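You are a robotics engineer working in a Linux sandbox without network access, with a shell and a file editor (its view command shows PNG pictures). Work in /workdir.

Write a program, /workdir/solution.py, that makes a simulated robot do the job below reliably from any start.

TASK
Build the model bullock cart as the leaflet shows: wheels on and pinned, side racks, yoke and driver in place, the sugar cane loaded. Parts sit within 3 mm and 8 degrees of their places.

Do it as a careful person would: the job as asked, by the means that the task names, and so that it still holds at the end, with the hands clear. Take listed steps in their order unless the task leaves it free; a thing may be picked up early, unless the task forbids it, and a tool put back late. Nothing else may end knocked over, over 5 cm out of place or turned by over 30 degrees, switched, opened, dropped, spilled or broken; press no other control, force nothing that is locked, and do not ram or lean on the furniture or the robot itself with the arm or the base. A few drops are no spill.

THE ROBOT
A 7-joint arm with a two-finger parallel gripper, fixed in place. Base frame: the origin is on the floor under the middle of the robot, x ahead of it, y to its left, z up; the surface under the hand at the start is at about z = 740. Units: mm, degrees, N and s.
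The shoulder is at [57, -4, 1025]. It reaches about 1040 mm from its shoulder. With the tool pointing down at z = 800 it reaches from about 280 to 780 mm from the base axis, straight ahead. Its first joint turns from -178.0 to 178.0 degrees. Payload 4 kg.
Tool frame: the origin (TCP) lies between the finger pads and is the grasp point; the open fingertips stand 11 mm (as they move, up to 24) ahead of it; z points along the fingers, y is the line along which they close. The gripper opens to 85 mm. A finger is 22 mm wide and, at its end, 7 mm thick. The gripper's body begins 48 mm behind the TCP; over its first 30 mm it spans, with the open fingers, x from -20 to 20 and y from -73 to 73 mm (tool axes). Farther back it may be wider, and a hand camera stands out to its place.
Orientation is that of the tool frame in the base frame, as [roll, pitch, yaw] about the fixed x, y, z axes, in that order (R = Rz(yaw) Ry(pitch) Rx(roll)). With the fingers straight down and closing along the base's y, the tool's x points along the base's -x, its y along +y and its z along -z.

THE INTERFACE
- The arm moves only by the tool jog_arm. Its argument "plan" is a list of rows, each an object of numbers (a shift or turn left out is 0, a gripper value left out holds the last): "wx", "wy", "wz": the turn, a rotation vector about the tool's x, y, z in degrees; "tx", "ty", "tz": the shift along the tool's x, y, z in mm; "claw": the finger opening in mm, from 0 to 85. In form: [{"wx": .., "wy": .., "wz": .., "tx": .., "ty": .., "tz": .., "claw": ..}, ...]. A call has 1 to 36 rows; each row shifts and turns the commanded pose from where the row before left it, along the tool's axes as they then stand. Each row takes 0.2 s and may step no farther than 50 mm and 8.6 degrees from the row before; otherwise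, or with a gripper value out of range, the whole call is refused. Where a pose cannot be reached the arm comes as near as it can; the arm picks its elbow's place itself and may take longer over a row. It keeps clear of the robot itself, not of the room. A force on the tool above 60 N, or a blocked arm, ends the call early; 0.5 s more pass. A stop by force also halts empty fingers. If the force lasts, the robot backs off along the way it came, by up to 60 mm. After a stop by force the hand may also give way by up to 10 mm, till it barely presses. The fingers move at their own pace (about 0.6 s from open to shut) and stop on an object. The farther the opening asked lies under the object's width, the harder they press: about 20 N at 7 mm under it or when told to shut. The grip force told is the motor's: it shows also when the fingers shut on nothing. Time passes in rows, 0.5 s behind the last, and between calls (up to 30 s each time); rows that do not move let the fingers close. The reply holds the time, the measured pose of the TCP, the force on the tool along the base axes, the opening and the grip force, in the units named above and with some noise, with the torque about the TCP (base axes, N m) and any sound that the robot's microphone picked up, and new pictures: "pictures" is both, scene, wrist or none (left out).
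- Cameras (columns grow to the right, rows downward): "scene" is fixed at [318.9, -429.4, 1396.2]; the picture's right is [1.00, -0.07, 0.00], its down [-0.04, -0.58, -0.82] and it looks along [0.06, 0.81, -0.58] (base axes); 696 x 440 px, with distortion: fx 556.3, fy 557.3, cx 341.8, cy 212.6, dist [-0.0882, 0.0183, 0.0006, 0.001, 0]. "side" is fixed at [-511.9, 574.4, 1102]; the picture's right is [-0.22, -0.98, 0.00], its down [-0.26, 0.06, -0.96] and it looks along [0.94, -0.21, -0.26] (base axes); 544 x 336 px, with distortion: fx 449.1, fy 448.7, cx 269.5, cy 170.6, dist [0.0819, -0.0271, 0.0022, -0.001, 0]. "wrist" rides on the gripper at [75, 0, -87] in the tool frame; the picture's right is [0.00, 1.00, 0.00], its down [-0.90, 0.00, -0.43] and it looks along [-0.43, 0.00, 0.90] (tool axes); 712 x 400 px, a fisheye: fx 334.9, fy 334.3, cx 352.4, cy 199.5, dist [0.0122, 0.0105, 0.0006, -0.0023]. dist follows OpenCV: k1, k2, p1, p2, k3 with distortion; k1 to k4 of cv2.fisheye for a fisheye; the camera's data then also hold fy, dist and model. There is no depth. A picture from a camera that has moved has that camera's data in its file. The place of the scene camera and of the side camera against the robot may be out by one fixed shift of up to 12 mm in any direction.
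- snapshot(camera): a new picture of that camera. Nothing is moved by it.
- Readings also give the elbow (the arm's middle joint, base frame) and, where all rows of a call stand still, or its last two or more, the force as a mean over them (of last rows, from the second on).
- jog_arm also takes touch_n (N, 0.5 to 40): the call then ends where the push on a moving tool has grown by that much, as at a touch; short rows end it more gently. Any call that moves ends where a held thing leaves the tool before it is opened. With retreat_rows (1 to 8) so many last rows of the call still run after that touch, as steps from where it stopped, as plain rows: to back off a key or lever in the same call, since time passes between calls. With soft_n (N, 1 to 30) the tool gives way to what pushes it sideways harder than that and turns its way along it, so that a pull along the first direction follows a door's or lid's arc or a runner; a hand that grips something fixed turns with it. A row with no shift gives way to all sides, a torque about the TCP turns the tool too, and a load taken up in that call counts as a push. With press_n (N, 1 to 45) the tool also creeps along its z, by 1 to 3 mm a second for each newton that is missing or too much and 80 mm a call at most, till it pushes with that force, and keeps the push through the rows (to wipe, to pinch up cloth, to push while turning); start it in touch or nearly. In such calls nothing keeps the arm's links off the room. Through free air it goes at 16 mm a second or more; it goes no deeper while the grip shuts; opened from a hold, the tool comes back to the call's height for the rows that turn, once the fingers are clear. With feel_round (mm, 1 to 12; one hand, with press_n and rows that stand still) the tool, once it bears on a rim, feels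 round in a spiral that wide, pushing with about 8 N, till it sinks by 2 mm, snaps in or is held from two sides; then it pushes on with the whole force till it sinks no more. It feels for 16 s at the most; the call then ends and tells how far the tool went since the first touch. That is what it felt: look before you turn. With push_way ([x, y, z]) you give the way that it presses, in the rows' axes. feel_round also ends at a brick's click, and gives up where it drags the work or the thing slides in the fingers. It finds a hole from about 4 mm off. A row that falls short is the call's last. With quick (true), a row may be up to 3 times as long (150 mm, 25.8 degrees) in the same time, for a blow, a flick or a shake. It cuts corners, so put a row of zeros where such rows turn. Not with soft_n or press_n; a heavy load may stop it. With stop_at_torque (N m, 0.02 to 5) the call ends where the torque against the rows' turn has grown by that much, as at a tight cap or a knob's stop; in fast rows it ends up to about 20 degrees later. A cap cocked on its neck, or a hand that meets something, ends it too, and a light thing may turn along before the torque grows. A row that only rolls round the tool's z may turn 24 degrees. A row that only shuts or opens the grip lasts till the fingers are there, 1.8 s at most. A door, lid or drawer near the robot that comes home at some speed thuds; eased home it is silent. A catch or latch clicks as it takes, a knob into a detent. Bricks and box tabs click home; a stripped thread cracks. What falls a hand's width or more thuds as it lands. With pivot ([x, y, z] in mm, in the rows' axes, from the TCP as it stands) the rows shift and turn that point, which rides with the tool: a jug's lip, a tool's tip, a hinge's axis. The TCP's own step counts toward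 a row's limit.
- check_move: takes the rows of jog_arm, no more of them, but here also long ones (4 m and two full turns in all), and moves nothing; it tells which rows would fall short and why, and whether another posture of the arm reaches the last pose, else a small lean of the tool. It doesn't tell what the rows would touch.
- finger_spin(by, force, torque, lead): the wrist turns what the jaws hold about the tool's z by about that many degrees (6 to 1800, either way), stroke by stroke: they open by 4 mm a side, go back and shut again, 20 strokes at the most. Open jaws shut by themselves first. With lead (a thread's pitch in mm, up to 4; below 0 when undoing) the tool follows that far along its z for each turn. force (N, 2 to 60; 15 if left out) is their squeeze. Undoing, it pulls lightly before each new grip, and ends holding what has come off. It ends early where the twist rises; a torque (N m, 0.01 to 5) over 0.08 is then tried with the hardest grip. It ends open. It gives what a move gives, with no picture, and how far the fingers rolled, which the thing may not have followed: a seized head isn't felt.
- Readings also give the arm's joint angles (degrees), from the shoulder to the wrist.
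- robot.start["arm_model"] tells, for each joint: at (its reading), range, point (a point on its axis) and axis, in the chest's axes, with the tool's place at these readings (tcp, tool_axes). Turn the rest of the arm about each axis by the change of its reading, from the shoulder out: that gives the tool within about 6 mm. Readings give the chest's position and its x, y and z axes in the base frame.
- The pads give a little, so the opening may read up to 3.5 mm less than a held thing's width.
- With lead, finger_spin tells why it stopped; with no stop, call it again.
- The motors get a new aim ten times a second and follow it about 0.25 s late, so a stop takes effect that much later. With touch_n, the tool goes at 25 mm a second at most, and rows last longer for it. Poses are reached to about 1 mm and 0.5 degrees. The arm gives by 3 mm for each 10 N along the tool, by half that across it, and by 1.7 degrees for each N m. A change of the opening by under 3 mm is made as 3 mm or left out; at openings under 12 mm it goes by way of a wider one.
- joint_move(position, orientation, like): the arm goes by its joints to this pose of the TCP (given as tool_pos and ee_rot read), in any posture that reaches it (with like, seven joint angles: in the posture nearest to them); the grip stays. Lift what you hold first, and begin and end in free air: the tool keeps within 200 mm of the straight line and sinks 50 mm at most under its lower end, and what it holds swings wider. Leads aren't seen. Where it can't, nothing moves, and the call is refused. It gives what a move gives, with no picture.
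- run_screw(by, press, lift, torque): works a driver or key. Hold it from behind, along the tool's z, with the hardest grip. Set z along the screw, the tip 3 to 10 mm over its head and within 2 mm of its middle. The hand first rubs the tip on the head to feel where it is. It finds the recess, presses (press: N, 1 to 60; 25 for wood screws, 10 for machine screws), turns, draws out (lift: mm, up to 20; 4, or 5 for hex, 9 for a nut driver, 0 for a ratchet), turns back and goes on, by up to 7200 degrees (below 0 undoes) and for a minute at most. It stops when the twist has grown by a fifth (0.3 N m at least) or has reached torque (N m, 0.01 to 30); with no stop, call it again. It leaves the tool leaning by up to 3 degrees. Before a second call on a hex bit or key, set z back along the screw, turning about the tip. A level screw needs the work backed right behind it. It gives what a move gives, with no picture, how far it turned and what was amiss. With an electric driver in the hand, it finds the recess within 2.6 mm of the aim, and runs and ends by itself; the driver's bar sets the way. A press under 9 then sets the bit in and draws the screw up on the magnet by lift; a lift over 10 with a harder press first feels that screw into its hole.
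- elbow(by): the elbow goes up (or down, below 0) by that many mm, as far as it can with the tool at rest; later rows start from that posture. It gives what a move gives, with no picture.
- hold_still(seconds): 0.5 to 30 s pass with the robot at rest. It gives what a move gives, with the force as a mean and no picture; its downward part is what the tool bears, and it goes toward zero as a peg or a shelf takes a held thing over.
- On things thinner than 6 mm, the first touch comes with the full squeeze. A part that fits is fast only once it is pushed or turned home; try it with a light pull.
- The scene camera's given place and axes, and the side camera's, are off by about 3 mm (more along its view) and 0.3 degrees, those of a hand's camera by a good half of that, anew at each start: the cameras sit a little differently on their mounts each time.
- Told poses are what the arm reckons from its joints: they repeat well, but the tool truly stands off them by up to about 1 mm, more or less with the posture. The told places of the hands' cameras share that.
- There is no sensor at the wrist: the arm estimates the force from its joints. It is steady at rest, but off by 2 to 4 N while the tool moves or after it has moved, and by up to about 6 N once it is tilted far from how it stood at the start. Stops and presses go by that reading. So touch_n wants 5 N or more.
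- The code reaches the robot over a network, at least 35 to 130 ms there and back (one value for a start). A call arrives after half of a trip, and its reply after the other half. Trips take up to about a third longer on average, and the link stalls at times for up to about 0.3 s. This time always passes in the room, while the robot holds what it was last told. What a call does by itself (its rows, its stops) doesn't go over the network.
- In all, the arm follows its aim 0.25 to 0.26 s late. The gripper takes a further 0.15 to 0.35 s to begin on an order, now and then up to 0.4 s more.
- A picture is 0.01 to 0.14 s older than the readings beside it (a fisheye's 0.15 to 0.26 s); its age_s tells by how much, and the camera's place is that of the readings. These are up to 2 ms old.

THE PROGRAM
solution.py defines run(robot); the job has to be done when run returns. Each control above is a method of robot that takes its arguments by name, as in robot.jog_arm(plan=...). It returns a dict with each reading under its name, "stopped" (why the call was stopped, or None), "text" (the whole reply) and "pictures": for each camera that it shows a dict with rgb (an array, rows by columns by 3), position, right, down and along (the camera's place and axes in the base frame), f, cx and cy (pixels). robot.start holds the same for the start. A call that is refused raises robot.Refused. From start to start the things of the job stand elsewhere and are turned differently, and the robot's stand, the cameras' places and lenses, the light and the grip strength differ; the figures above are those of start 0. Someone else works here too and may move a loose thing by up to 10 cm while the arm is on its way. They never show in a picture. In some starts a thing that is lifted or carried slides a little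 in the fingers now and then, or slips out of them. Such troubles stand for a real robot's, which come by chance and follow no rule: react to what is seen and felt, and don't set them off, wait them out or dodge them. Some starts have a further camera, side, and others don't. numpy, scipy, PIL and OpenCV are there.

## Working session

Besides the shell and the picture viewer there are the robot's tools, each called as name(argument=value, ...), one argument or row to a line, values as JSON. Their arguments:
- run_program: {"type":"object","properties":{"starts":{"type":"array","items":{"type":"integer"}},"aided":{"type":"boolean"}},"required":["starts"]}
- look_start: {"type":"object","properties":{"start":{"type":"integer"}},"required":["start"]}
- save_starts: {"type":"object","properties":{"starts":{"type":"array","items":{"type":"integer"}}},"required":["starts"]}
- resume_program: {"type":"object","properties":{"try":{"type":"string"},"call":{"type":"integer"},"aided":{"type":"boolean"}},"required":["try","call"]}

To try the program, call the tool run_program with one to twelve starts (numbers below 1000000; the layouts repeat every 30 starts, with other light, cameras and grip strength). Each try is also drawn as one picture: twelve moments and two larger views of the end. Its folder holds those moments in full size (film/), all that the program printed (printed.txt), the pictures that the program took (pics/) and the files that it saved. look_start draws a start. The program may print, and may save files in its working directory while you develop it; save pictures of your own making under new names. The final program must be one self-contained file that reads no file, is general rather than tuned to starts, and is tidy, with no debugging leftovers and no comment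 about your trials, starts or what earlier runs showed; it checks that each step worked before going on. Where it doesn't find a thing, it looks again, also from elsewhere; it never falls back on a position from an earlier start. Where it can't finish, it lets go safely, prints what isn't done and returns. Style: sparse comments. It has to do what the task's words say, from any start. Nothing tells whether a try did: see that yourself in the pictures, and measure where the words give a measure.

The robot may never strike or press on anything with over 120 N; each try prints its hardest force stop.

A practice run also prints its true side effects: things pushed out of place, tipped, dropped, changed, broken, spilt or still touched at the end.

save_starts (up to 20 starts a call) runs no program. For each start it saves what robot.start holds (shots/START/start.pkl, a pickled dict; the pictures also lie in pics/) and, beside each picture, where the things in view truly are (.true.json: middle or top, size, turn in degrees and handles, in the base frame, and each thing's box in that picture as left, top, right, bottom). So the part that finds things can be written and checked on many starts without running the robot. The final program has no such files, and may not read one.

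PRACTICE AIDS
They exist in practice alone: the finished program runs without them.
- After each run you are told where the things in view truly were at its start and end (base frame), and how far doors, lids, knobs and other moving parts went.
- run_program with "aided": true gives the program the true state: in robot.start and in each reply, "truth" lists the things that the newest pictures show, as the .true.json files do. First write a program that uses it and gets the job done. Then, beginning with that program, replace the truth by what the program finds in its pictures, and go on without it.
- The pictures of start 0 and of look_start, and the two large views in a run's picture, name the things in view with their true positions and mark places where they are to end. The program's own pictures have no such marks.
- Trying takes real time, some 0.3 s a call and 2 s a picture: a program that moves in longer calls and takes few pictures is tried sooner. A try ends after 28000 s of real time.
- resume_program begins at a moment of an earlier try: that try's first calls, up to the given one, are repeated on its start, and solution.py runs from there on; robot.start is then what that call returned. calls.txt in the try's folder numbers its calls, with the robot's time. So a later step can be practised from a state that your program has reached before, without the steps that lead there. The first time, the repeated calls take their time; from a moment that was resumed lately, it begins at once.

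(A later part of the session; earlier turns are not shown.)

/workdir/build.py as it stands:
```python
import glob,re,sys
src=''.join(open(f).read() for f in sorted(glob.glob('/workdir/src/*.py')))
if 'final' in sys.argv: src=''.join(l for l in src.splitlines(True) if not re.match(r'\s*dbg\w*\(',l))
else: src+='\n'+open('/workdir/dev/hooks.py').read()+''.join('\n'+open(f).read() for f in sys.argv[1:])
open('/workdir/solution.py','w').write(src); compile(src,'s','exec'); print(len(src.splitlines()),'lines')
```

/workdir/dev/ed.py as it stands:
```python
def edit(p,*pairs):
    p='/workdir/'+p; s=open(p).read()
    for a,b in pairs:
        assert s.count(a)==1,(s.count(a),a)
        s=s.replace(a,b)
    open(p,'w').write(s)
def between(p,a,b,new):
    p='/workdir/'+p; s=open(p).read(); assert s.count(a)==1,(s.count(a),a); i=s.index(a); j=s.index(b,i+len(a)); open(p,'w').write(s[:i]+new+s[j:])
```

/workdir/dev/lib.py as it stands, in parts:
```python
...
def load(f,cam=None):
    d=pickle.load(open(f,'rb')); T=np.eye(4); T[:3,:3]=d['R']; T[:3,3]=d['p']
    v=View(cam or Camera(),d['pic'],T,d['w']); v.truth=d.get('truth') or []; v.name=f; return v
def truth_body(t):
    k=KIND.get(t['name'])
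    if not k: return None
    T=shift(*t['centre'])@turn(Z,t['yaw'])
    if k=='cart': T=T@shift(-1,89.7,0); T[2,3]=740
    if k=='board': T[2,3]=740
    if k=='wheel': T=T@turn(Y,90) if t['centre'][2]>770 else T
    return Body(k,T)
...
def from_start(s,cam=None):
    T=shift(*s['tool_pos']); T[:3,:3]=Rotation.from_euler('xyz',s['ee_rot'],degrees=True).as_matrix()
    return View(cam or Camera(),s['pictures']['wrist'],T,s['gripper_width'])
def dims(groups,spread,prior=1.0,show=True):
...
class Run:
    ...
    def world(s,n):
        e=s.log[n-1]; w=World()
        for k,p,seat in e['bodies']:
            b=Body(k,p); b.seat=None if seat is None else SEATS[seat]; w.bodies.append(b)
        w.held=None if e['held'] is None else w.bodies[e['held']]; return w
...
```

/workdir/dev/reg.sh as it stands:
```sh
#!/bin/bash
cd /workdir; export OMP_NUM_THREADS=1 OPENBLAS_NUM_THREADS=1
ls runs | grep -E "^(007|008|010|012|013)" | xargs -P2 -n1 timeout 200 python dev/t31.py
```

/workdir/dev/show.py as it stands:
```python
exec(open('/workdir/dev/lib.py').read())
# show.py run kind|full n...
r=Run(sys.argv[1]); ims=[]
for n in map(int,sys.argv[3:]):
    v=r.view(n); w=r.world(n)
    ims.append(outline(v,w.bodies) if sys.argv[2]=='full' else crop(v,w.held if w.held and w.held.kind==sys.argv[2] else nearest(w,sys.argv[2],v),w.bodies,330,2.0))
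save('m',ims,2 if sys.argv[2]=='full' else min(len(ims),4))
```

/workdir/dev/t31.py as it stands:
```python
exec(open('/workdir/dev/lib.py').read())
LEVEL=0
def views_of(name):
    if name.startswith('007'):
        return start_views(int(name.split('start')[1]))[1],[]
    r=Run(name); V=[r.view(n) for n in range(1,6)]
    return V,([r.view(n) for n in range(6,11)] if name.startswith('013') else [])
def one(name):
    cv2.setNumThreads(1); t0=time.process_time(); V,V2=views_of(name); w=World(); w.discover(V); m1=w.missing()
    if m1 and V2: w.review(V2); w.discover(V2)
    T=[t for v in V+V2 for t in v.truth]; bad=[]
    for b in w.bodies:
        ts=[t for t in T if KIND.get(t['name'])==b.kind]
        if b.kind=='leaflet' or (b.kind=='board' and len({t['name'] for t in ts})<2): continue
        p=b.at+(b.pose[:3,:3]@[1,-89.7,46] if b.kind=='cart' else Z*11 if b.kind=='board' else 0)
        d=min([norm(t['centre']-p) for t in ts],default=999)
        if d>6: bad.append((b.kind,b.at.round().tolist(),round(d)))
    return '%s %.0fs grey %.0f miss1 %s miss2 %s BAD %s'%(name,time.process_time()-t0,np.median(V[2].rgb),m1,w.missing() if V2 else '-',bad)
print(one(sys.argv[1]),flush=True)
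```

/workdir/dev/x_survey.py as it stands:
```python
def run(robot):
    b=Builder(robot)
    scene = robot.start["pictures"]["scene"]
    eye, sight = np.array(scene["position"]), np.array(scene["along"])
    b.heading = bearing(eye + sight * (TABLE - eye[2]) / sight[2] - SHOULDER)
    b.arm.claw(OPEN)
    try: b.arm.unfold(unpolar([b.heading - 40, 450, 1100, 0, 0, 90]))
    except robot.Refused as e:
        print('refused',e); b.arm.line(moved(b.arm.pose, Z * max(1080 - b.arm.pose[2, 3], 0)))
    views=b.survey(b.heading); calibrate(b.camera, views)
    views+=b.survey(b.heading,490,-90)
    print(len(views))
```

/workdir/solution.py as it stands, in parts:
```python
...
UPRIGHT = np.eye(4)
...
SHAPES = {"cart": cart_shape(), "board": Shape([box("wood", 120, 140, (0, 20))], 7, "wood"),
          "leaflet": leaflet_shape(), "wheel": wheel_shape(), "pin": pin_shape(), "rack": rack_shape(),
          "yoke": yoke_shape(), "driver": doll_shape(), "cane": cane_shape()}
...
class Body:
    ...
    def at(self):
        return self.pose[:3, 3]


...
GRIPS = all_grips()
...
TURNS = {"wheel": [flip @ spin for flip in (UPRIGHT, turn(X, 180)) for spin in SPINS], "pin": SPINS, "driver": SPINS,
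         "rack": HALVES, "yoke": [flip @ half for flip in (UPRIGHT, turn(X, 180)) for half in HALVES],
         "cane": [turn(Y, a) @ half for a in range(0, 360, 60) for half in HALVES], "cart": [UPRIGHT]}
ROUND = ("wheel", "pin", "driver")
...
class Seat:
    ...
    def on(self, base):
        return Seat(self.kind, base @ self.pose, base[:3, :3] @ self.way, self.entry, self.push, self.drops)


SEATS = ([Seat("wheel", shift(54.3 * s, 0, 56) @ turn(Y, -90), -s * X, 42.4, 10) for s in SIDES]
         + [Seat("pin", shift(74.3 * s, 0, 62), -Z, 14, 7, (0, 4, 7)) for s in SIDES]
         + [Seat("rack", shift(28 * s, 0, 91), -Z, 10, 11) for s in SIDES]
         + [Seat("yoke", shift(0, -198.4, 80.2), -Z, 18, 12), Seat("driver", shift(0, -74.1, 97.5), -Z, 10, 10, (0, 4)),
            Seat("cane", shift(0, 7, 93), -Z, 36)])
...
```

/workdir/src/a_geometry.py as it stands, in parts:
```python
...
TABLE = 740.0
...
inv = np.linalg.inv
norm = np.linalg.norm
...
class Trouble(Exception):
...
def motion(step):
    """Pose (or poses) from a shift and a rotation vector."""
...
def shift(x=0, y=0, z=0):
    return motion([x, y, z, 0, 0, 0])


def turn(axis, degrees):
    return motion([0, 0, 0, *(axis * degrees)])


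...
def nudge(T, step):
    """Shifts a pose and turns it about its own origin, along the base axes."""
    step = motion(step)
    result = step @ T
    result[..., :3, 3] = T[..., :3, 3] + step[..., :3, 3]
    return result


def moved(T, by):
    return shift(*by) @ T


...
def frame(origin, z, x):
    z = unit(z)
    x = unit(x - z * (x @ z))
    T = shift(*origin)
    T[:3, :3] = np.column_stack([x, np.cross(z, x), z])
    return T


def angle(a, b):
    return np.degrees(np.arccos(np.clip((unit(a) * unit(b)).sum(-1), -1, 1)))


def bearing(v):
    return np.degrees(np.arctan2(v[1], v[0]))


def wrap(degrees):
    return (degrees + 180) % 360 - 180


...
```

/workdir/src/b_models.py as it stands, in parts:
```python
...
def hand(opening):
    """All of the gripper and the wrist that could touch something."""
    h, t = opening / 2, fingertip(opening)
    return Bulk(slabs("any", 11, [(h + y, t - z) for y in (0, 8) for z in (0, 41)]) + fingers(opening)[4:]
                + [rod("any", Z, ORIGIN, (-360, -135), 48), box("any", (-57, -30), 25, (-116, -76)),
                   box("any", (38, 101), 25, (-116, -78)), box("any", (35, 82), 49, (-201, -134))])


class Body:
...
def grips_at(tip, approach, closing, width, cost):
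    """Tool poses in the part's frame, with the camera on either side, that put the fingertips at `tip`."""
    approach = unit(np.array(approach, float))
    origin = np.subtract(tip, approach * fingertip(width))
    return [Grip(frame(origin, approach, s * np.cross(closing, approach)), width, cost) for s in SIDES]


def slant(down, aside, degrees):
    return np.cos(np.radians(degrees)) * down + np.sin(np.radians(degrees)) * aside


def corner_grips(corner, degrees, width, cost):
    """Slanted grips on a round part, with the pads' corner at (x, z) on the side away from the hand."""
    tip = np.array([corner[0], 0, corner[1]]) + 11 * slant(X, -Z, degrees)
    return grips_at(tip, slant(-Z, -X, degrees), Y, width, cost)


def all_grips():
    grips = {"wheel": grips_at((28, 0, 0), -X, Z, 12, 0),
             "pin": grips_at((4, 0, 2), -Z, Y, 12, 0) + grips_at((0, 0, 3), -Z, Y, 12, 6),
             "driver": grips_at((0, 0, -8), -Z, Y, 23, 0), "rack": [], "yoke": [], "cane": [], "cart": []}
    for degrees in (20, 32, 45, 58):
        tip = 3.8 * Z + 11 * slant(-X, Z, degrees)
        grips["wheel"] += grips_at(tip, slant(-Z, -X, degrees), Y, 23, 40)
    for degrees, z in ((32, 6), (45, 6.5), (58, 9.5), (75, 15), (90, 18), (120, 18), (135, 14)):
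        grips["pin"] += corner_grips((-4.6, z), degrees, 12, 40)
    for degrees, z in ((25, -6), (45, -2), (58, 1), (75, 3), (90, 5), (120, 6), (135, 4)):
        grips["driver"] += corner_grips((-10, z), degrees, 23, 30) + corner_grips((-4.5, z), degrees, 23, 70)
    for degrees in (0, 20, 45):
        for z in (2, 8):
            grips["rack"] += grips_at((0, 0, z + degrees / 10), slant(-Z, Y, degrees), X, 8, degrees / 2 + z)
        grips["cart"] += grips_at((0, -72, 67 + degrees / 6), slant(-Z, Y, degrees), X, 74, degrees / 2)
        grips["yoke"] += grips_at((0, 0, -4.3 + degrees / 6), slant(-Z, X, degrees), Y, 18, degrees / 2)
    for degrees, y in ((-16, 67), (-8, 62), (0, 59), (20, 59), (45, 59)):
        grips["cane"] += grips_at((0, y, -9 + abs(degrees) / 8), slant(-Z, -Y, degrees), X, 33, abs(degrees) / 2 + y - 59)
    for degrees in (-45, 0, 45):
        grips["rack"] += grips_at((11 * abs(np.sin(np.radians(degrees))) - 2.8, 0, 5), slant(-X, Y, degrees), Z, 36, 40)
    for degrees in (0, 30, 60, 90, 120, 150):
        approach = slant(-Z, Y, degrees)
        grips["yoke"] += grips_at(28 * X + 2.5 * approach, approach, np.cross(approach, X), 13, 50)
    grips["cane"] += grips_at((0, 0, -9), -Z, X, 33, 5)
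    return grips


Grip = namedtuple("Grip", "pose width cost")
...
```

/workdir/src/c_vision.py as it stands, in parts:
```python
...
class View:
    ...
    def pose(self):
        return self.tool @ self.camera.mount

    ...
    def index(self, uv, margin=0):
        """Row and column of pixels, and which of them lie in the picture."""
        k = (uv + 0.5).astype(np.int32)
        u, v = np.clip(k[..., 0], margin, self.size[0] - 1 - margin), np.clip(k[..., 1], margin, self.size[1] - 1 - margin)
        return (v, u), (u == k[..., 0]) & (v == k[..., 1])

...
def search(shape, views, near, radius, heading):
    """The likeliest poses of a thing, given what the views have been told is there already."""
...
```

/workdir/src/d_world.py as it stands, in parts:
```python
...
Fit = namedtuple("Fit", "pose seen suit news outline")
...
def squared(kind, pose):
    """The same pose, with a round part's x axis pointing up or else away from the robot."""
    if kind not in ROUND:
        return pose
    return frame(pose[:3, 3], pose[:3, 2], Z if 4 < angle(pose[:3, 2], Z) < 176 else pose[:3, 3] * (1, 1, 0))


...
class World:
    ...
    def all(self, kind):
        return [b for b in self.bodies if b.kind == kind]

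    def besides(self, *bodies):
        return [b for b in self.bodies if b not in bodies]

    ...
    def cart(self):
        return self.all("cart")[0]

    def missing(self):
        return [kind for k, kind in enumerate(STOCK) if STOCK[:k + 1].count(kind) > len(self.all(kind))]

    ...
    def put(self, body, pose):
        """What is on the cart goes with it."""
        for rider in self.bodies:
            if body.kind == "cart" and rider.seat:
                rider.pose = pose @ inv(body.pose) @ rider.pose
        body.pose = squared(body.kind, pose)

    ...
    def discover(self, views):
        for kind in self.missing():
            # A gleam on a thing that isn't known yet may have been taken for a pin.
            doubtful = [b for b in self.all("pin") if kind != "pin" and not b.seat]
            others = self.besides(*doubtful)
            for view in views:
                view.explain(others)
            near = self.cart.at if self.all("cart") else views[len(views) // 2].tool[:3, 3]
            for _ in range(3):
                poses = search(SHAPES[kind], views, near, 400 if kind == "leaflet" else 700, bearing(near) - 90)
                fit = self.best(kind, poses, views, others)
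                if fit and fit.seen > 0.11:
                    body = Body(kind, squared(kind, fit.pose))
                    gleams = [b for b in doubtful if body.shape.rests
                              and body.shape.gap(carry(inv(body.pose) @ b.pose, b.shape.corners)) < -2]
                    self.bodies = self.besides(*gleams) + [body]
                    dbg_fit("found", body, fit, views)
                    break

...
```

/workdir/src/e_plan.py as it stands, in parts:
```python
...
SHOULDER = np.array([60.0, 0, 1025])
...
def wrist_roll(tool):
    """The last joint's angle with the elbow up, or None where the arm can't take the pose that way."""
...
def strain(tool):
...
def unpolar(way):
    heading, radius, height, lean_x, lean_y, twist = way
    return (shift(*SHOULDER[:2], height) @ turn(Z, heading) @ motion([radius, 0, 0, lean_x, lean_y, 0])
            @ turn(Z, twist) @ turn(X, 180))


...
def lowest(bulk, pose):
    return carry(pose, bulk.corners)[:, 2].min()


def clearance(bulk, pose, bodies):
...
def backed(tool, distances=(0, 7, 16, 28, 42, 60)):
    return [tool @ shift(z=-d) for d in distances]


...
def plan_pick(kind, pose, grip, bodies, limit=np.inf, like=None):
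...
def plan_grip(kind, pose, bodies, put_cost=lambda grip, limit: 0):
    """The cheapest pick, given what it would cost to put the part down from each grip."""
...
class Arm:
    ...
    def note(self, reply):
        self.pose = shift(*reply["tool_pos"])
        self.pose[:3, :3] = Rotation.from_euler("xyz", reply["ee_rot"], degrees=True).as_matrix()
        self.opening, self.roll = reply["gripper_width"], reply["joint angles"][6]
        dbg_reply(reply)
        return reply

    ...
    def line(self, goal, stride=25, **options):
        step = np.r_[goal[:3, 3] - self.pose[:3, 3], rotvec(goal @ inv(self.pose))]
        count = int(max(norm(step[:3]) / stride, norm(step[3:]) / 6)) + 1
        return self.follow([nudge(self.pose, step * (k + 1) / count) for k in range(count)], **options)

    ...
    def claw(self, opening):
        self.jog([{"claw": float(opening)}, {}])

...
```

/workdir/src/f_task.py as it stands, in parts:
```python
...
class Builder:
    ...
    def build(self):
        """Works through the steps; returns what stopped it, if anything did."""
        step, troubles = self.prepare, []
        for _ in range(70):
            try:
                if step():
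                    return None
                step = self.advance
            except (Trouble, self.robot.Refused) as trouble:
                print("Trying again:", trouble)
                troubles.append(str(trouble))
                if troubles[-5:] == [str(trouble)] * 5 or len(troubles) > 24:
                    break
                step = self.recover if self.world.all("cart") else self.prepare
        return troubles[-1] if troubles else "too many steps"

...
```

View /workdir/pics/m.png

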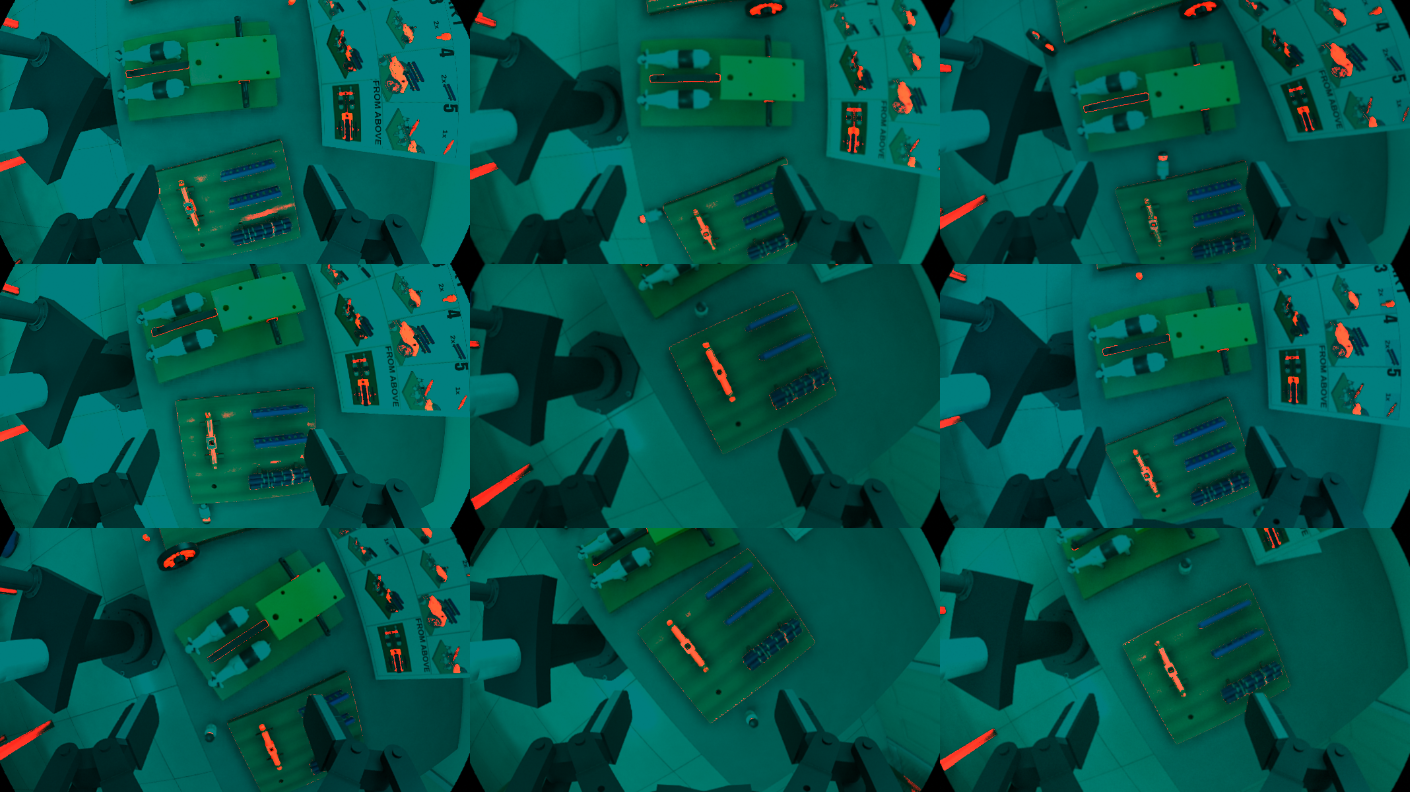

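```bash
cd /workdir; python - <<'E'
exec(open('/workdir/dev/ed.py').read())
edit('src/d_world.py',('''            for _ in range(3):
                poses = search(SHAPES[kind], views, near, 400 if kind == "leaflet" else 700, bearing(near) - 90)
''','''            areas = [(near, 400 if kind == "leaflet" else 700)] * 2 + [(near, 350)]
            if SHAPES[kind].rests:
                areas[1:1] = [(board.at, 220) for board in self.all("board")]
            for middle, radius in areas:
                poses = search(SHAPES[kind], views, middle, radius, bearing(near) - 90)
'''))
E
cat > /tmp/a.py <<'E'
exec(open('/workdir/dev/lib.py').read())
r=Run('012_start0'); w=r.world(188); cart=w.cart
for b in w.bodies: print(b.kind,(inv(w.cart.pose)@b.pose)[:3,3],(inv(w.cart.pose)@b.pose)[:3,2].round(2).tolist(),b.seat and SEATS.index(b.seat))
pin=min(w.all('pin'),key=lambda b:norm(b.at-(313,413,757))); others=w.besides(pin)
for k,g in enumerate(GRIPS['pin']):
    p=plan_pick('pin',pin.pose,g,others)
    tools=pin.pose@np.array(TURNS['pin'])@g.pose
    c=[(max(min(clearance(hand(g.width+5),t,others) for t in backed(T)),-9),strain(T)) for T in tools]
    print(k,'%.0f'%angle(g.pose[:3,2],-Z),p and round(p.cost),max([a for a,s in c if s<np.inf],default=None))
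E
python /tmp/a.py; python dev/show.py 012_start0 full 187 188
```

```text
cart [-0.  0.  0.] [0.0, 0.0, 1.0] None
board [295.2 -51.9   0.1] [0.0, -0.0, 1.0] None
leaflet [-32.3 160.9  -0.8] [0.0, -0.0, 1.0] None
cane [345.5  11.9  39.4] [0.01, -0.01, 1.0] None
rack [261.1   3.   31.8] [-0.02, -0.0, 1.0] None
rack [203.2  -6.5  31.8] [-0.02, -0.0, 1.0] None
wheel [-53.6  -0.   54.8] [-1.0, -0.0, -0.0] 0
driver [ 243.5 -217.4   30.4] [0.01, 0.01, 1.0] None
board [-304.6  -93.7   -0.8] [0.0, -0.0, 1.0] None
wheel [53.8  0.1 55.5] [1.0, -0.0, -0.0] 1
yoke [186.5  -0.3   8.1] [0.01, -0.0, 1.0] None
pin [-69.8 -88.   16.2] [0.15, -0.99, -0.0] None
pin [ 310.1 -123.9   15.2] [-0.0, -0.0, 1.0] None
0 0 None None
1 0 None None
2 0 None None
3 0 None None
4 32 None None
5 32 None None
6 45 None -9
7 45 None -9
8 58 None -4.340416383532874
9 58 None -4.340416383532874
10 75 None -4.147256494043674
11 75 None -4.147256494043674
12 90 None -3.8321729463987353
13 90 None -3.8321729463987353
14 120 None -5.279027621015814
15 120 None -5.279027621015814
16 135 None None
17 135 None None
```

View /workdir/pics/m.png

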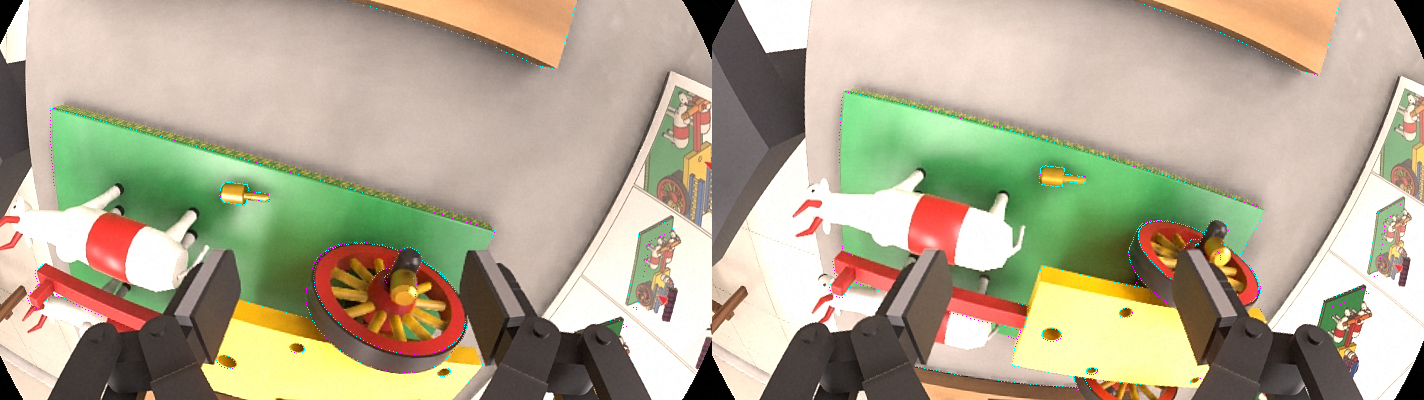

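```bash
cd /workdir; cat dev/t15.py; cat dev/tab2.py | head -30; (dev/reg.sh > /tmp/reg.txt 2>&1 &)
```

```text
exec(open('/workdir/dev/lib.py').read())
for st in map(int,sys.argv[1:]):
    w=World(); w.bodies=[Body(k,p) for k,p in pickle.load(open(f'/workdir/dev/world{st}.pkl','rb'))]
    for b in w.all('pin'):
        if b.pose[2,2]<-.5: b.pose=stood_up('pin',b.pose); b.pose[2,3]=760
    for seat in SEATS:
        S=seat.on(w.cart.pose)
        for b in [b for b in w.all(seat.kind) if not b.seat]:
            t0=time.time(); p=plan_mount(b.kind,b.pose,S,w.besides(b))
            blk=[o.kind for o in w.besides(b,w.cart) if not o.seat and min(b.shape.gap(carry(inv(q)@o.pose,o.shape.cloud)) for q in way_in(S,S.pose))<4]
            if p:
                u=plan_put(S,inv(p.grip.pose),p.grip.width,w.besides(b)); T=S.pose@u.turn@p.grip.pose
                print(st,b.kind,'cost %.0f grip %d open %d slope %.0f roll %.0f | put %.0f drop %d open %d slope %.0f roll %.0f'%(p.cost,[g is p.grip for g in GRIPS[b.kind]].index(True),p.opening,angle(p.tool[:3,2],-Z),wrist_roll(p.tool),u.cost,u.drop,u.opening,angle(T[:3,2],-Z),wrist_roll(T)),blk,'%.1fs'%(time.time()-t0))
                break
            else: print(st,b.kind,'NONE',blk,b.at.round(),'%.1fs'%(time.time()-t0))
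        b.pose=S.pose; b.seat=seat
import json,glob,numpy as np,pickle
for i in range(30):
    th={}
    for f in glob.glob(f'/workdir/shots/{i}/pics/*.true.json'):
        for t in json.load(open(f))['things']:
            th[(t['name'],tuple(t['centre']))]=t
    L=list(th.values())
    c=[t for t in L if t['name'].startswith('model')][0]
    a=np.radians(c['yaw']); R=np.array([[np.cos(a),np.sin(a)],[-np.sin(a),np.cos(a)]])
    o=''
    for t in sorted(L,key=lambda t:t['name']):
        n=t['name']
        if not any(k in n for k in('cart wheel','pin','doll')): continue
        p=R@(np.array(t['centre'][:2])-c['centre'][:2])+[1,-89.7]
        o+=' %s(%d,%d,%d|%d r%d)'%(n.split()[-1][0],*p,t['centre'][2]-740,t['tilt'],np.hypot(*t['centre'][:2]))
    print(i,o)
```

```bash
cd /workdir; cat > dev/sim.py <<'E'
exec(open('/workdir/dev/lib.py').read())
import json
LEVEL=0; NOTES=[]
def dbg(*a,level=1):
    if a[0] in('ASIDE','DRAW'): NOTES.append(a[0]+' '+(a[1]+str(np.round(a[2][:3]).astype(int).tolist()).replace(' ','') if a[0]=='ASIDE' else str(a[1].round())))
def dbg_pick(part,pick):
    k=[g is pick.grip for g in GRIPS[part.kind]].index(True)
    if pick.grip.cost>=25 or pick.opening<pick.grip.width+9: NOTES.append('%s:g%d/%d°/+%d'%(part.kind,k,angle(pick.tool[:3,2],-Z),pick.opening-pick.grip.width))
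def dbg_put(b,seat,put):
    if put.drop>4 or put.cost>60: NOTES.append('put %s d%d c%d'%(seat.kind,put.drop,put.cost))
dbg_fit=dbg_reply=lambda *a:None
def layout(i,r):
    th={(t['name'],tuple(t['centre'])):t for f in glob.glob(f'/workdir/shots/{i}/pics/*.true.json') for t in json.load(open(f))['things']}
    B=[]
    for t in th.values():
        b=truth_body(t)
        if 'leaflet' in t['name']: b=Body('leaflet',shift(*t['centre'][:2],740)@turn(Z,t['yaw'])@shift(0,-68,0))
        if not b: continue
        if b.kind in('pin','driver') and t['tilt']>45: b.pose=b.pose@turn(Y,90)
        if b.kind=='wheel' and 753<t['centre'][2]<770: b.pose=shift(*b.at[:2],752)
        B.append(b)
    cart=[b for b in B if b.kind=='cart'][0]
    if not any(b.kind=='leaflet' for b in B): B.append(Body('leaflet',cart.pose@shift(-20,170,0)))
    if sum(b.kind=='board' for b in B)<2:
        p=max([b for b in B if b.kind=='pin'],key=lambda b:b.at[2]); B.append(Body('board',shift(p.at[0]+81,p.at[1]+25,740)@turn(Z,-45)))
    return B
def settle_at(b,pose,others):
    """lowers a pose till it rests"""
    pose=pose.copy(); pose[2,3]+=TABLE+130-lowest(b.shape,pose)
    while clearance(b.shape,pose,others)>0.6: pose[2,3]-=0.5
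    return pose
class Robot:
    class Refused(Exception): pass
    def __init__(s): s.T=unpolar([45,450,1100,0,0,90]); s.w=85; s.roll=90; s.start=s.reply(); s.calls=0; s.width=0; s.unreach=0
    def reply(s):
        r=wrist_roll(s.T); s.roll=s.roll if r is None else s.roll+wrap(r-s.roll)
        return {'tool_pos':s.T[:3,3],'ee_rot':Rotation.from_matrix(s.T[:3,:3]).as_euler('xyz',degrees=True),'gripper_width':s.w,'joint angles':[0]*6+[s.roll],'stopped':None}
    def jog_arm(s,plan,**o):
        s.calls+=1
        for r in plan:
            s.T=s.T@motion([r.get(k,0) for k in('tx','ty','tz','wx','wy','wz')])
            if 'claw' in r: s.w=r['claw'] or s.width
            if wrist_roll(s.T) is None: s.unreach+=1
        return s.reply()
class W(World):
    def locate(s,b,v,radius=0): return True
    def review(s,*a): pass
    def discover(s,v): pass
    def gone(s,*a): return []
    def fit(s,kind,pose,*a): return Fit(pose,1,1,1,1)
class V:
    def explain(s,*a): pass
class Sim(Builder):
    pics=0; turnedyet=False; drop=None
    def prepare(s): pass
    def search(s,k): pass
    def look(s):
        s.pics+=1
        if s.held: s.held.pose=s.arm.pose@s.hold
        return V()
    def reach(s,pick): s.robot.width=pick.grip.width; Builder.reach(s,pick)
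    def close(s,part,grip):
        s.arm.claw(0); s.held,s.hold,s.width=part,inv(grip.pose),s.arm.opening; part.seat,part.doubted,s.tries_in_grip=None,False,0
    def track(s,v):
        if s.drop==s.held.kind and s.r.random()<.4:
            p=s.held; s.drop=None; others=s.world.besides(p)
            for k in range(200):
                rest=p.shape.rests[s.r.integers(len(p.shape.rests))] if p.kind not in ROUND else UPRIGHT if p.kind=='wheel' else turn(Y,90)
                if p.kind=='rack': rest=turn(Y,90)
                pose=settle_at(p,shift(*(p.at[:2]+s.r.normal(0,30+k/4,2)),0)@turn(Z,s.r.uniform(0,360))@rest,others)
                h=lowest(p.shape,pose)-TABLE
                if h<22 and all(abs(clearance(p.shape,moved(pose,d),others)-clearance(p.shape,pose,others))<.5 for d in(X*8,-X*8,Y*8,-Y*8)): break
            p.pose=squared(p.kind,pose); s.held=None; NOTES.append('DROP %s %s'%(p.kind,(inv(s.world.cart.pose)@pose)[:3,3].round().tolist())); raise Trouble('dropped')
    def axle_height(s,ready): s.arm.line(ready); return ready[2,3]
    def push_wheel(s,seat,d): s.arm.line(moved(s.arm.pose,seat.on(s.world.cart.pose).way*d)); return 0
    def gaze_error(s,doll): s.turnedyet^=True; return s.r.uniform(-180,180) if s.turnedyet else 0
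def print(*a):
    if a[0]!='Trying again:' or str(a[1])!='dropped': NOTES.append('!'+str(a[-1]))
for arg in sys.argv[1:]:
    i,seed=(list(map(int,arg.split(':')))+[0])[:2]; r=np.random.default_rng(seed*100+i); NOTES.clear(); t0=time.time()
    b=Sim(Robot()); b.r=r; b.world=W(); b.world.bodies=layout(i,r); b.camera.mount=frame(np.array([75,0,-87.]),np.array([-.43,0,.9]),Y)
    for o in b.world.bodies: o.pose=squared(o.kind,o.pose)
    if seed%3==1:
        L=[o for o in b.world.bodies if o.kind in('cart','wheel','pin','driver') and lowest(o.shape,o.pose)<TABLE+3]; o=b.world.cart if r.random()<.6 else L[r.integers(len(L))]
        for k in range(200):
            pose=nudge(o.pose,[*(turn(Z,r.uniform(0,360))[:2,0]*r.uniform(50,100)),0,0,0,r.uniform(-15,15)])
            if clearance(o.shape,moved(pose,Z*6),b.world.besides(o))>5: NOTES.append('MOVED %s %s'%(o.kind,((pose-o.pose)[:3,3]@b.world.cart.pose[:3,:3])[:2].round().tolist())); o.pose=pose; break
    if seed%3==2: b.drop=['wheel','pin','rack','yoke','driver','cane'][(i+seed//3)%6]
    miss=b.world.missing(); res=b.build()
    sys.stdout.write('%s %s %.0fs pics %d unreach %d %s | %s\n'%(arg,'FAIL' if res else 'ok',time.time()-t0,b.pics,b.robot.unreach,miss or '','; '.join(n for k,n in enumerate(NOTES) if n not in NOTES[max(0,k-1):k]))); sys.stdout.flush()
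    pickle.dump([(o.kind,o.pose,SEATS.index(o.seat) if o.seat else None) for o in b.world.bodies],open('/tmp/simworld_%s.pkl'%arg,'wb'))
E
sleep 280; cat /tmp/reg.txt | grep -v "miss1 \[\] .*BAD \[\]"; wc -l /tmp/reg.txt; OMP_NUM_THREADS=1 timeout 280 python dev/sim.py 0 4
```

```text
007_start15 33s grey 174 miss1 ['wheel'] miss2 - BAD [('cane', [706.0, 109.0, 786.0], 7), ('rack', [614.0, 215.0, 763.0], 12), ('yoke', [550.0, 84.0, 764.0], 10), ('pin', [140.0, 488.0, 753.0], 7)]
007_start6 30s grey 162 miss1 [] miss2 - BAD [('cane', [774.0, 215.0, 770.0], 11), ('pin', [79.0, 544.0, 741.0], 9)]
010_start3 26s grey 153 miss1 [] miss2 - BAD [('cane', [861.0, 143.0, 764.0], 22)]
012_start21 23s grey 132 miss1 [] miss2 - BAD [('cane', [801.0, 118.0, 770.0], 13)]
013_start66 28s grey 182 miss1 [] miss2 [] BAD [('pin', [78.0, 542.0, 743.0], 9)]
013_start73 24s grey 145 miss1 [] miss2 [] BAD [('cane', [778.0, 218.0, 775.0], 7)]
013_start75 32s grey 127 miss1 ['wheel'] miss2 [] BAD [('pin', [142.0, 489.0, 767.0], 7)]
24 /tmp/reg.txt
0 ok 24s pics 76 unreach 0  | 
4 FAIL 118s pics 90 unreach 0  | ASIDE wheel[1,0,0]; wheel:g8/35°/+16; pin:g6/45°/+9; put pin d7 c76; !the driver can't be set aside
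```

```bash
cd /workdir; export OMP_NUM_THREADS=1 OPENBLAS_NUM_THREADS=1; seq 1 29 | grep -vx 4 | timeout 570 xargs -P2 -n1 python dev/sim.py
```

```text
2 ok 26s pics 76 unreach 0  | 
1 ok 28s pics 86 unreach 0  | ASIDE driver[0,0,1]
3 ok 28s pics 76 unreach 0  | 
5 ok 27s pics 76 unreach 0  | 
6 ok 28s pics 76 unreach 0  | pin:g9/32°/+9; put pin d7 c98; driver:g12/35°/+5
7 ok 31s pics 86 unreach 0  | ASIDE wheel[1,0,0]; wheel:g8/35°/+16
9 ok 26s pics 76 unreach 0  | 
10 ok 47s pics 86 unreach 1  | ASIDE wheel[1,0,0]; wheel:g6/45°/+16
11 ok 32s pics 76 unreach 0  | driver:g7/45°/+16
8 FAIL 114s pics 80 unreach 0  | !the driver can't be set aside
12 ok 25s pics 86 unreach 0  | ASIDE wheel[1,0,0]; wheel:g8/42°/+16; pin:g4/32°/+16
13 ok 26s pics 76 unreach 0  | 
14 ok 25s pics 86 unreach 0  | ASIDE driver[0,0,1]; pin:g4/32°/+16
15 ok 37s pics 88 unreach 0  | DRAW [13. 22.  0.]; ASIDE wheel[1,0,0]; wheel:g5/32°/+16
16 ok 24s pics 76 unreach 0 ['board'] | 
18 ok 24s pics 76 unreach 4 ['board'] | pin:g4/32°/+16; driver:g10/32°/+16
19 ok 24s pics 76 unreach 0  | 
17 FAIL 105s pics 40 unreach 0  | pin:g4/32°/+16; !there is no room to look from; ASIDE pin[0,0,1]; !there is no room to look from; ASIDE pin[0,0,1]; !there is no room to look from; ASIDE pin[0,0,1]; !there is no room to look from
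21 ok 43s pics 106 unreach 0  | ASIDE wheel[1,0,0]; wheel:g5/32°/+16; ASIDE wheel[1,0,0]; wheel:g6/45°/+16; ASIDE cane[0,0,1]
20 ok 101s pics 86 unreach 0  | pin:g4/32°/+16; ASIDE driver[1,0,0]; driver:g20/15°/+9; driver:g12/32°/+16
22 ok 26s pics 76 unreach 0  | 
23 ok 24s pics 76 unreach 0  | 
24 ok 46s pics 86 unreach 0  | ASIDE pin[0,0,1]
26 ok 26s pics 74 unreach 0  | pin:g5/32°/+16; put pin d4 c84; driver:g3/25°/+16
27 ok 25s pics 76 unreach 0  | 
25 FAIL 106s pics 48 unreach 0 ['board'] | !the pin can't be set aside
```

```bash
cd /workdir; export OMP_NUM_THREADS=1 OPENBLAS_NUM_THREADS=1; python - <<'E'
exec(open('/workdir/dev/ed.py').read())
edit('src/b_models.py',('''    grips["cane"] += grips_at((0, 0, -9), -Z, X, 33, 5)
''','''    grips["cane"] += grips_at((0, 0, -9), -Z, X, 33, 5)
    grips["pin"] += grips_at((-4.6, 0, 0), -X, Z, 28, 80)
    grips["driver"] += grips_at((-4.5, 0, 0), -X, Z, 59, 80)
'''))
E
cat > /tmp/a.py <<'E'
exec(open('/workdir/dev/lib.py').read())
def W(a):
    w=World()
    for k,p,s in pickle.load(open('/tmp/simworld_%s.pkl'%a,'rb')):
        b=Body(k,p); b.seat=None if s is None else SEATS[s]; w.bodies.append(b)
    return w
for a,kind in ((4,'driver'),(8,'driver'),(25,'pin')):
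    w=W(a); part=[b for b in w.all(kind) if not b.seat][0]; others=w.besides(part)
    print(a,[(b.kind,(inv(w.cart.pose)@b.pose)[:3,3].round().tolist()) for b in w.bodies if not b.seat])
    for yaw in range(0,360,30):
        pose=nudge(part.pose,[0,0,0,0,0,yaw]); p=plan_grip(kind,pose,others)
        print('  ',yaw,'axis vs radial %.0f'%wrap(bearing(pose[:3,2])-bearing(part.at-SHOULDER)),p and ([g is p.grip for g in GRIPS[kind]].index(True),round(p.cost),round(angle(p.tool[:3,2],-Z))))
        if kind=='pin': break
E
python /tmp/a.py; tail -2 /tmp/reg.txt; timeout 200 python dev/sim.py 28 29
```

```text
4 [('cart', [0.0, 0.0, 0.0]), ('driver', [229.0, 154.0, 11.0]), ('cane', [354.0, -64.0, 40.0]), ('board', [-261.0, -114.0, 0.0]), ('leaflet', [-20.0, 170.0, 0.0]), ('board', [-272.0, -107.0, 0.0])]
   0 axis vs radial -34 None
   30 axis vs radial -4 None
   60 axis vs radial 26 None
   90 axis vs radial 56 None
   120 axis vs radial 86 (30, 105, 30)
   150 axis vs radial 116 (30, 105, 30)
   180 axis vs radial 146 (6, 59, 45)
   210 axis vs radial 176 (10, 51, 32)
   240 axis vs radial -154 (10, 57, 32)
   270 axis vs radial -124 (12, 114, 35)
   300 axis vs radial -94 (31, 105, 30)
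   330 axis vs radial -64 (31, 105, 30)
8 [('cart', [0.0, 0.0, 0.0]), ('driver', [440.0, 63.0, 12.0]), ('cane', [326.0, -46.0, 40.0]), ('board', [-296.0, -59.0, 0.0]), ('leaflet', [-20.0, 170.0, 0.0]), ('board', [-296.0, -59.0, 0.0])]
   0 axis vs radial -49 (31, 93, 30)
   30 axis vs radial -19 None
   60 axis vs radial 11 None
   90 axis vs radial 41 (30, 105, 45)
   120 axis vs radial 71 (30, 93, 30)
   150 axis vs radial 101 (30, 93, 30)
   180 axis vs radial 131 (6, 55, 45)
   210 axis vs radial 161 (10, 48, 32)
   240 axis vs radial -169 (10, 48, 32)
   270 axis vs radial -139 (10, 48, 32)
   300 axis vs radial -109 (31, 93, 30)
   330 axis vs radial -79 (31, 93, 30)
25 [('cart', [-0.0, 0.0, 0.0]), ('pin', [-234.0, 64.0, 14.0]), ('rack', [178.0, -3.0, 33.0]), ('rack', [238.0, 1.0, 33.0]), ('yoke', [236.0, -134.0, 34.0]), ('driver', [427.0, -114.0, 30.0]), ('cane', [323.0, 2.0, 40.0]), ('leaflet', [-20.0, 170.0, 0.0]), ('board', [-303.0, -100.0, 0.0])]
   0 axis vs radial -58 None
013_start78 26s grey 169 miss1 [] miss2 [] BAD []
013_start80 34s grey 183 miss1 ['pin'] miss2 [] BAD [('pin', [438.0, 670.0, 748.0], 7)]
28 ok 32s pics 86 unreach 0  | ASIDE wheel[1,0,0]; wheel:g5/32°/+16
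29 ok 25s pics 76 unreach 0  | 
```

```bash
cd /workdir; python - <<'E'
exec(open('/workdir/dev/ed.py').read())
edit('src/b_models.py',('''def corner_grips(corner, degrees, width, cost):
    """Slanted grips on a round part, with the pads' corner at (x, z) on the side away from the hand."""
    tip = np.array([corner[0], 0, corner[1]]) + 11 * slant(X, -Z, degrees)
''','''def corner_grips(corner, degrees, width, cost, side=1):
    """Slanted grips on a round part, with one corner of the pads at (x, z)."""
    tip = np.array([corner[0], 0, corner[1]]) + 11 * side * slant(X, -Z, degrees)
'''),('''    for degrees, z in ((25, -6), (45, -2), (58, 1), (75, 3), (90, 5), (120, 6), (135, 4)):
        grips["driver"] += corner_grips((-10, z), degrees, 23, 30) + corner_grips((-4.5, z), degrees, 23, 70)
''','''    for degrees, z in ((120, 4), (135, 6.5)):
        grips["pin"] += corner_grips((-4.6, z), degrees, 12, 50, -1)
    for degrees, z in ((25, -6), (45, -2), (58, 1), (75, 3), (90, 5), (120, -11), (135, -7)):
        for depth, cost in ((10, 30), (4.5, 70)):
            grips["driver"] += corner_grips((-depth, z), degrees, 23, cost, 1 if degrees <= 90 else -1)
'''))
E
python build.py dev/x_survey.py
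```

```text
1880 lines
```

run_program(
  starts=[74,76,77,84,85,86],
  aided=true,
)

```text
start 74: the program ran to its end; ended at 37 s after 22 calls; force stops 0; side effects: none; picture: runs/014_start74/film.png
truly, at the start (base frame, mm): model cart with bullocks middle [467.0, 354.0, 786.0], turned -45.0 degrees; cart wheel middle [266.0, 612.0, 788.0], turned -45.0 degrees; brass linch pin middle [177.0, 523.0, 760.0], turned -45.0 degrees; cart wheel middle [364.0, 444.0, 782.0], turned 174.0 degrees; brass linch pin middle [149.0, 752.0, 754.0], turned 133.0 degrees; side rack middle [677.0, 234.0, 773.0], turned -43.0 degrees; side rack middle [721.0, 194.0, 773.0], turned -43.0 degrees; yoke middle [622.0, 101.0, 774.0], turned -43.0 degrees; driver doll middle [652.0, 371.0, 770.0], turned -46.0 degrees; sugar cane bundle middle [780.0, 133.0, 780.0], turned -43.0 degrees; wheel board middle [258.0, 548.0, 750.0], turned -45.0 degrees
truly, at the end (base frame, mm): model cart with bullocks middle [467.0, 354.0, 786.0], turned -45.0 degrees; cart wheel middle [266.0, 612.0, 788.0], turned -45.0 degrees; brass linch pin middle [177.0, 523.0, 760.0], turned -45.0 degrees; cart wheel middle [364.0, 444.0, 782.0], turned 174.0 degrees; brass linch pin middle [149.0, 752.0, 754.0], turned 133.0 degrees; side rack middle [677.0, 234.0, 773.0], turned -43.0 degrees; side rack middle [721.0, 194.0, 773.0], turned -43.0 degrees; yoke middle [622.0, 101.0, 774.0], turned -43.0 degrees; driver doll middle [652.0, 371.0, 770.0], turned -46.0 degrees; sugar cane bundle middle [780.0, 133.0, 780.0], turned -43.0 degrees; load board middle [699.0, 133.0, 754.0], turned -43.0 degrees
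10

start 76: the program ran to its end; ended at 37 s after 22 calls; force stops 0; side effects: none; picture: runs/014_start76/film.png
truly, at the start (base frame, mm): model cart with bullocks middle [438.0, 417.0, 786.0], turned -43.0 degrees; cart wheel middle [288.0, 503.0, 782.0], turned -1.0 degrees; brass linch pin middle [130.0, 618.0, 760.0], turned -42.0 degrees; cart wheel middle [330.0, 883.0, 782.0], turned 180.0 degrees; brass linch pin middle [409.0, 568.0, 754.0], turned 13.0 degrees; side rack middle [607.0, 337.0, 773.0], turned -45.0 degrees; side rack middle [649.0, 295.0, 773.0], turned -45.0 degrees; yoke middle [547.0, 206.0, 774.0], turned -45.0 degrees; driver doll middle [730.0, 120.0, 770.0], turned 124.0 degrees; sugar cane bundle middle [706.0, 232.0, 780.0], turned -45.0 degrees; wheel board middle [210.0, 647.0, 750.0], turned -42.0 degrees
truly, at the end (base frame, mm): model cart with bullocks middle [438.0, 417.0, 786.0], turned -43.0 degrees; cart wheel middle [288.0, 503.0, 782.0], turned -1.0 degrees; brass linch pin middle [130.0, 618.0, 760.0], turned -42.0 degrees; cart wheel middle [330.0, 883.0, 782.0], turned 180.0 degrees; brass linch pin middle [409.0, 568.0, 754.0], turned 13.0 degrees; side rack middle [607.0, 337.0, 773.0], turned -45.0 degrees; side rack middle [649.0, 295.0, 773.0], turned -45.0 degrees; yoke middle [547.0, 206.0, 774.0], turned -45.0 degrees; driver doll middle [730.0, 120.0, 770.0], turned 124.0 degrees; sugar cane bundle middle [706.0, 232.0, 780.0], turned -45.0 degrees; load board middle [625.0, 235.0, 754.0], turned -45.0 degrees
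10

start 77: the program ran to its end; ended at 37 s after 22 calls; force stops 0; side effects: none; picture: runs/014_start77/film.png
truly, at the start (base frame, mm): model cart with bullocks middle [497.0, 364.0, 786.0], turned -46.0 degrees; cart wheel middle [313.0, 646.0, 788.0], turned -39.0 degrees; brass linch pin middle [234.0, 549.0, 760.0], turned -39.0 degrees; cart wheel middle [159.0, 462.0, 782.0], turned 63.0 degrees; brass linch pin middle [559.0, 562.0, 754.0], turned -55.0 degrees; side rack middle [704.0, 248.0, 773.0], turned -48.0 degrees; side rack middle [744.0, 203.0, 773.0], turned -48.0 degrees; yoke middle [637.0, 121.0, 774.0], turned -48.0 degrees; driver doll middle [523.0, 124.0, 770.0], turned 12.0 degrees; sugar cane bundle middle [797.0, 136.0, 780.0], turned -48.0 degrees; load board middle [716.0, 145.0, 754.0], turned -48.0 degrees
truly, at the end (base frame, mm): model cart with bullocks middle [497.0, 364.0, 786.0], turned -46.0 degrees; cart wheel middle [313.0, 646.0, 788.0], turned -39.0 degrees; brass linch pin middle [234.0, 549.0, 760.0], turned -39.0 degrees; cart wheel middle [159.0, 462.0, 782.0], turned 63.0 degrees; brass linch pin middle [559.0, 562.0, 754.0], turned -55.0 degrees; side rack middle [704.0, 248.0, 773.0], turned -48.0 degrees; side rack middle [744.0, 203.0, 773.0], turned -48.0 degrees; yoke middle [637.0, 121.0, 774.0], turned -48.0 degrees; driver doll middle [523.0, 124.0, 770.0], turned 12.0 degrees; sugar cane bundle middle [797.0, 136.0, 780.0], turned -48.0 degrees; load board middle [716.0, 145.0, 754.0], turned -48.0 degrees
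10

start 84: the program ran to its end; ended at 38 s after 22 calls; force stops 0; side effects: none; picture: runs/014_start84/film.png
truly, at the start (base frame, mm): model cart with bullocks middle [421.0, 320.0, 786.0], turned -46.0 degrees; cart wheel middle [42.0, 667.0, 782.0], turned -162.0 degrees; brass linch pin middle [141.0, 488.0, 760.0], turned -45.0 degrees; cart wheel middle [328.0, 410.0, 782.0], turned -47.0 degrees; brass linch pin middle [390.0, 456.0, 754.0], turned -44.0 degrees; side rack middle [614.0, 192.0, 773.0], turned -47.0 degrees; side rack middle [655.0, 148.0, 773.0], turned -47.0 degrees; yoke middle [550.0, 63.0, 774.0], turned -47.0 degrees; driver doll middle [619.0, 315.0, 770.0], turned 59.0 degrees; sugar cane bundle middle [710.0, 82.0, 780.0], turned -47.0 degrees; wheel board middle [223.0, 513.0, 750.0], turned -45.0 degrees
truly, at the end (base frame, mm): model cart with bullocks middle [421.0, 320.0, 786.0], turned -46.0 degrees; cart wheel middle [42.0, 667.0, 782.0], turned -162.0 degrees; brass linch pin middle [141.0, 488.0, 760.0], turned -45.0 degrees; cart wheel middle [328.0, 410.0, 782.0], turned -47.0 degrees; brass linch pin middle [390.0, 456.0, 754.0], turned -44.0 degrees; side rack middle [614.0, 192.0, 773.0], turned -47.0 degrees; side rack middle [655.0, 148.0, 773.0], turned -47.0 degrees; yoke middle [550.0, 63.0, 774.0], turned -47.0 degrees; driver doll middle [619.0, 315.0, 770.0], turned 59.0 degrees; sugar cane bundle middle [710.0, 82.0, 780.0], turned -47.0 degrees; load board middle [629.0, 89.0, 754.0], turned -47.0 degrees
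10

start 85: the program ran to its end; ended at 36 s after 22 calls; force stops 0; side effects: none; picture: runs/014_start85/film.png
truly, at the start (base frame, mm): model cart with bullocks middle [504.0, 365.0, 786.0], turned -48.0 degrees; cart wheel middle [301.0, 647.0, 788.0], turned -45.0 degrees; brass linch pin middle [212.0, 559.0, 760.0], turned -45.0 degrees; cart wheel middle [372.0, 577.0, 788.0], turned -45.0 degrees; brass linch pin middle [461.0, 643.0, 754.0], turned -62.0 degrees; side rack middle [687.0, 292.0, 773.0], turned -45.0 degrees; side rack middle [730.0, 250.0, 773.0], turned -45.0 degrees; yoke middle [628.0, 161.0, 774.0], turned -45.0 degrees; driver doll middle [771.0, 32.0, 770.0], turned -4.0 degrees; sugar cane bundle middle [787.0, 187.0, 780.0], turned -45.0 degrees; wheel board middle [293.0, 583.0, 750.0], turned -45.0 degrees
truly, at the end (base frame, mm): model cart with bullocks middle [504.0, 365.0, 786.0], turned -48.0 degrees; cart wheel middle [301.0, 647.0, 788.0], turned -45.0 degrees; brass linch pin middle [212.0, 559.0, 760.0], turned -45.0 degrees; cart wheel middle [372.0, 577.0, 788.0], turned -45.0 degrees; brass linch pin middle [461.0, 643.0, 754.0], turned -62.0 degrees; side rack middle [687.0, 292.0, 773.0], turned -45.0 degrees; side rack middle [730.0, 250.0, 773.0], turned -45.0 degrees; yoke middle [628.0, 161.0, 774.0], turned -45.0 degrees; driver doll middle [771.0, 32.0, 770.0], turned -4.0 degrees; sugar cane bundle middle [787.0, 187.0, 780.0], turned -45.0 degrees; load board middle [706.0, 190.0, 754.0], turned -45.0 degrees
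10

start 86: the program ran to its end; ended at 40 s after 22 calls; force stops 0; side effects: none; picture: runs/014_start86/film.png
truly, at the start (base frame, mm): model cart with bullocks middle [427.0, 508.0, 786.0], turned -25.0 degrees; cart wheel middle [100.0, 626.0, 782.0], turned 27.0 degrees; brass linch pin middle [141.0, 700.0, 760.0], turned -45.0 degrees; cart wheel middle [301.0, 718.0, 788.0], turned -45.0 degrees; brass linch pin middle [260.0, 582.0, 754.0], turned 136.0 degrees; side rack middle [614.0, 408.0, 773.0], turned -46.0 degrees; side rack middle [656.0, 364.0, 773.0], turned -46.0 degrees; yoke middle [552.0, 278.0, 774.0], turned -46.0 degrees; driver doll middle [716.0, 455.0, 770.0], turned -150.0 degrees; sugar cane bundle middle [711.0, 300.0, 780.0], turned -46.0 degrees; wheel board middle [223.0, 725.0, 750.0], turned -45.0 degrees
truly, at the end (base frame, mm): model cart with bullocks middle [427.0, 508.0, 786.0], turned -25.0 degrees; cart wheel middle [100.0, 626.0, 782.0], turned 27.0 degrees; brass linch pin middle [141.0, 700.0, 760.0], turned -45.0 degrees; cart wheel middle [301.0, 718.0, 788.0], turned -45.0 degrees; brass linch pin middle [260.0, 582.0, 754.0], turned 136.0 degrees; side rack middle [614.0, 408.0, 773.0], turned -46.0 degrees; side rack middle [656.0, 364.0, 773.0], turned -46.0 degrees; yoke middle [552.0, 278.0, 774.0], turned -46.0 degrees; driver doll middle [716.0, 455.0, 770.0], turned -150.0 degrees; sugar cane bundle middle [711.0, 300.0, 780.0], turned -46.0 degrees; load board middle [630.0, 305.0, 754.0], turned -46.0 degrees
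10
```

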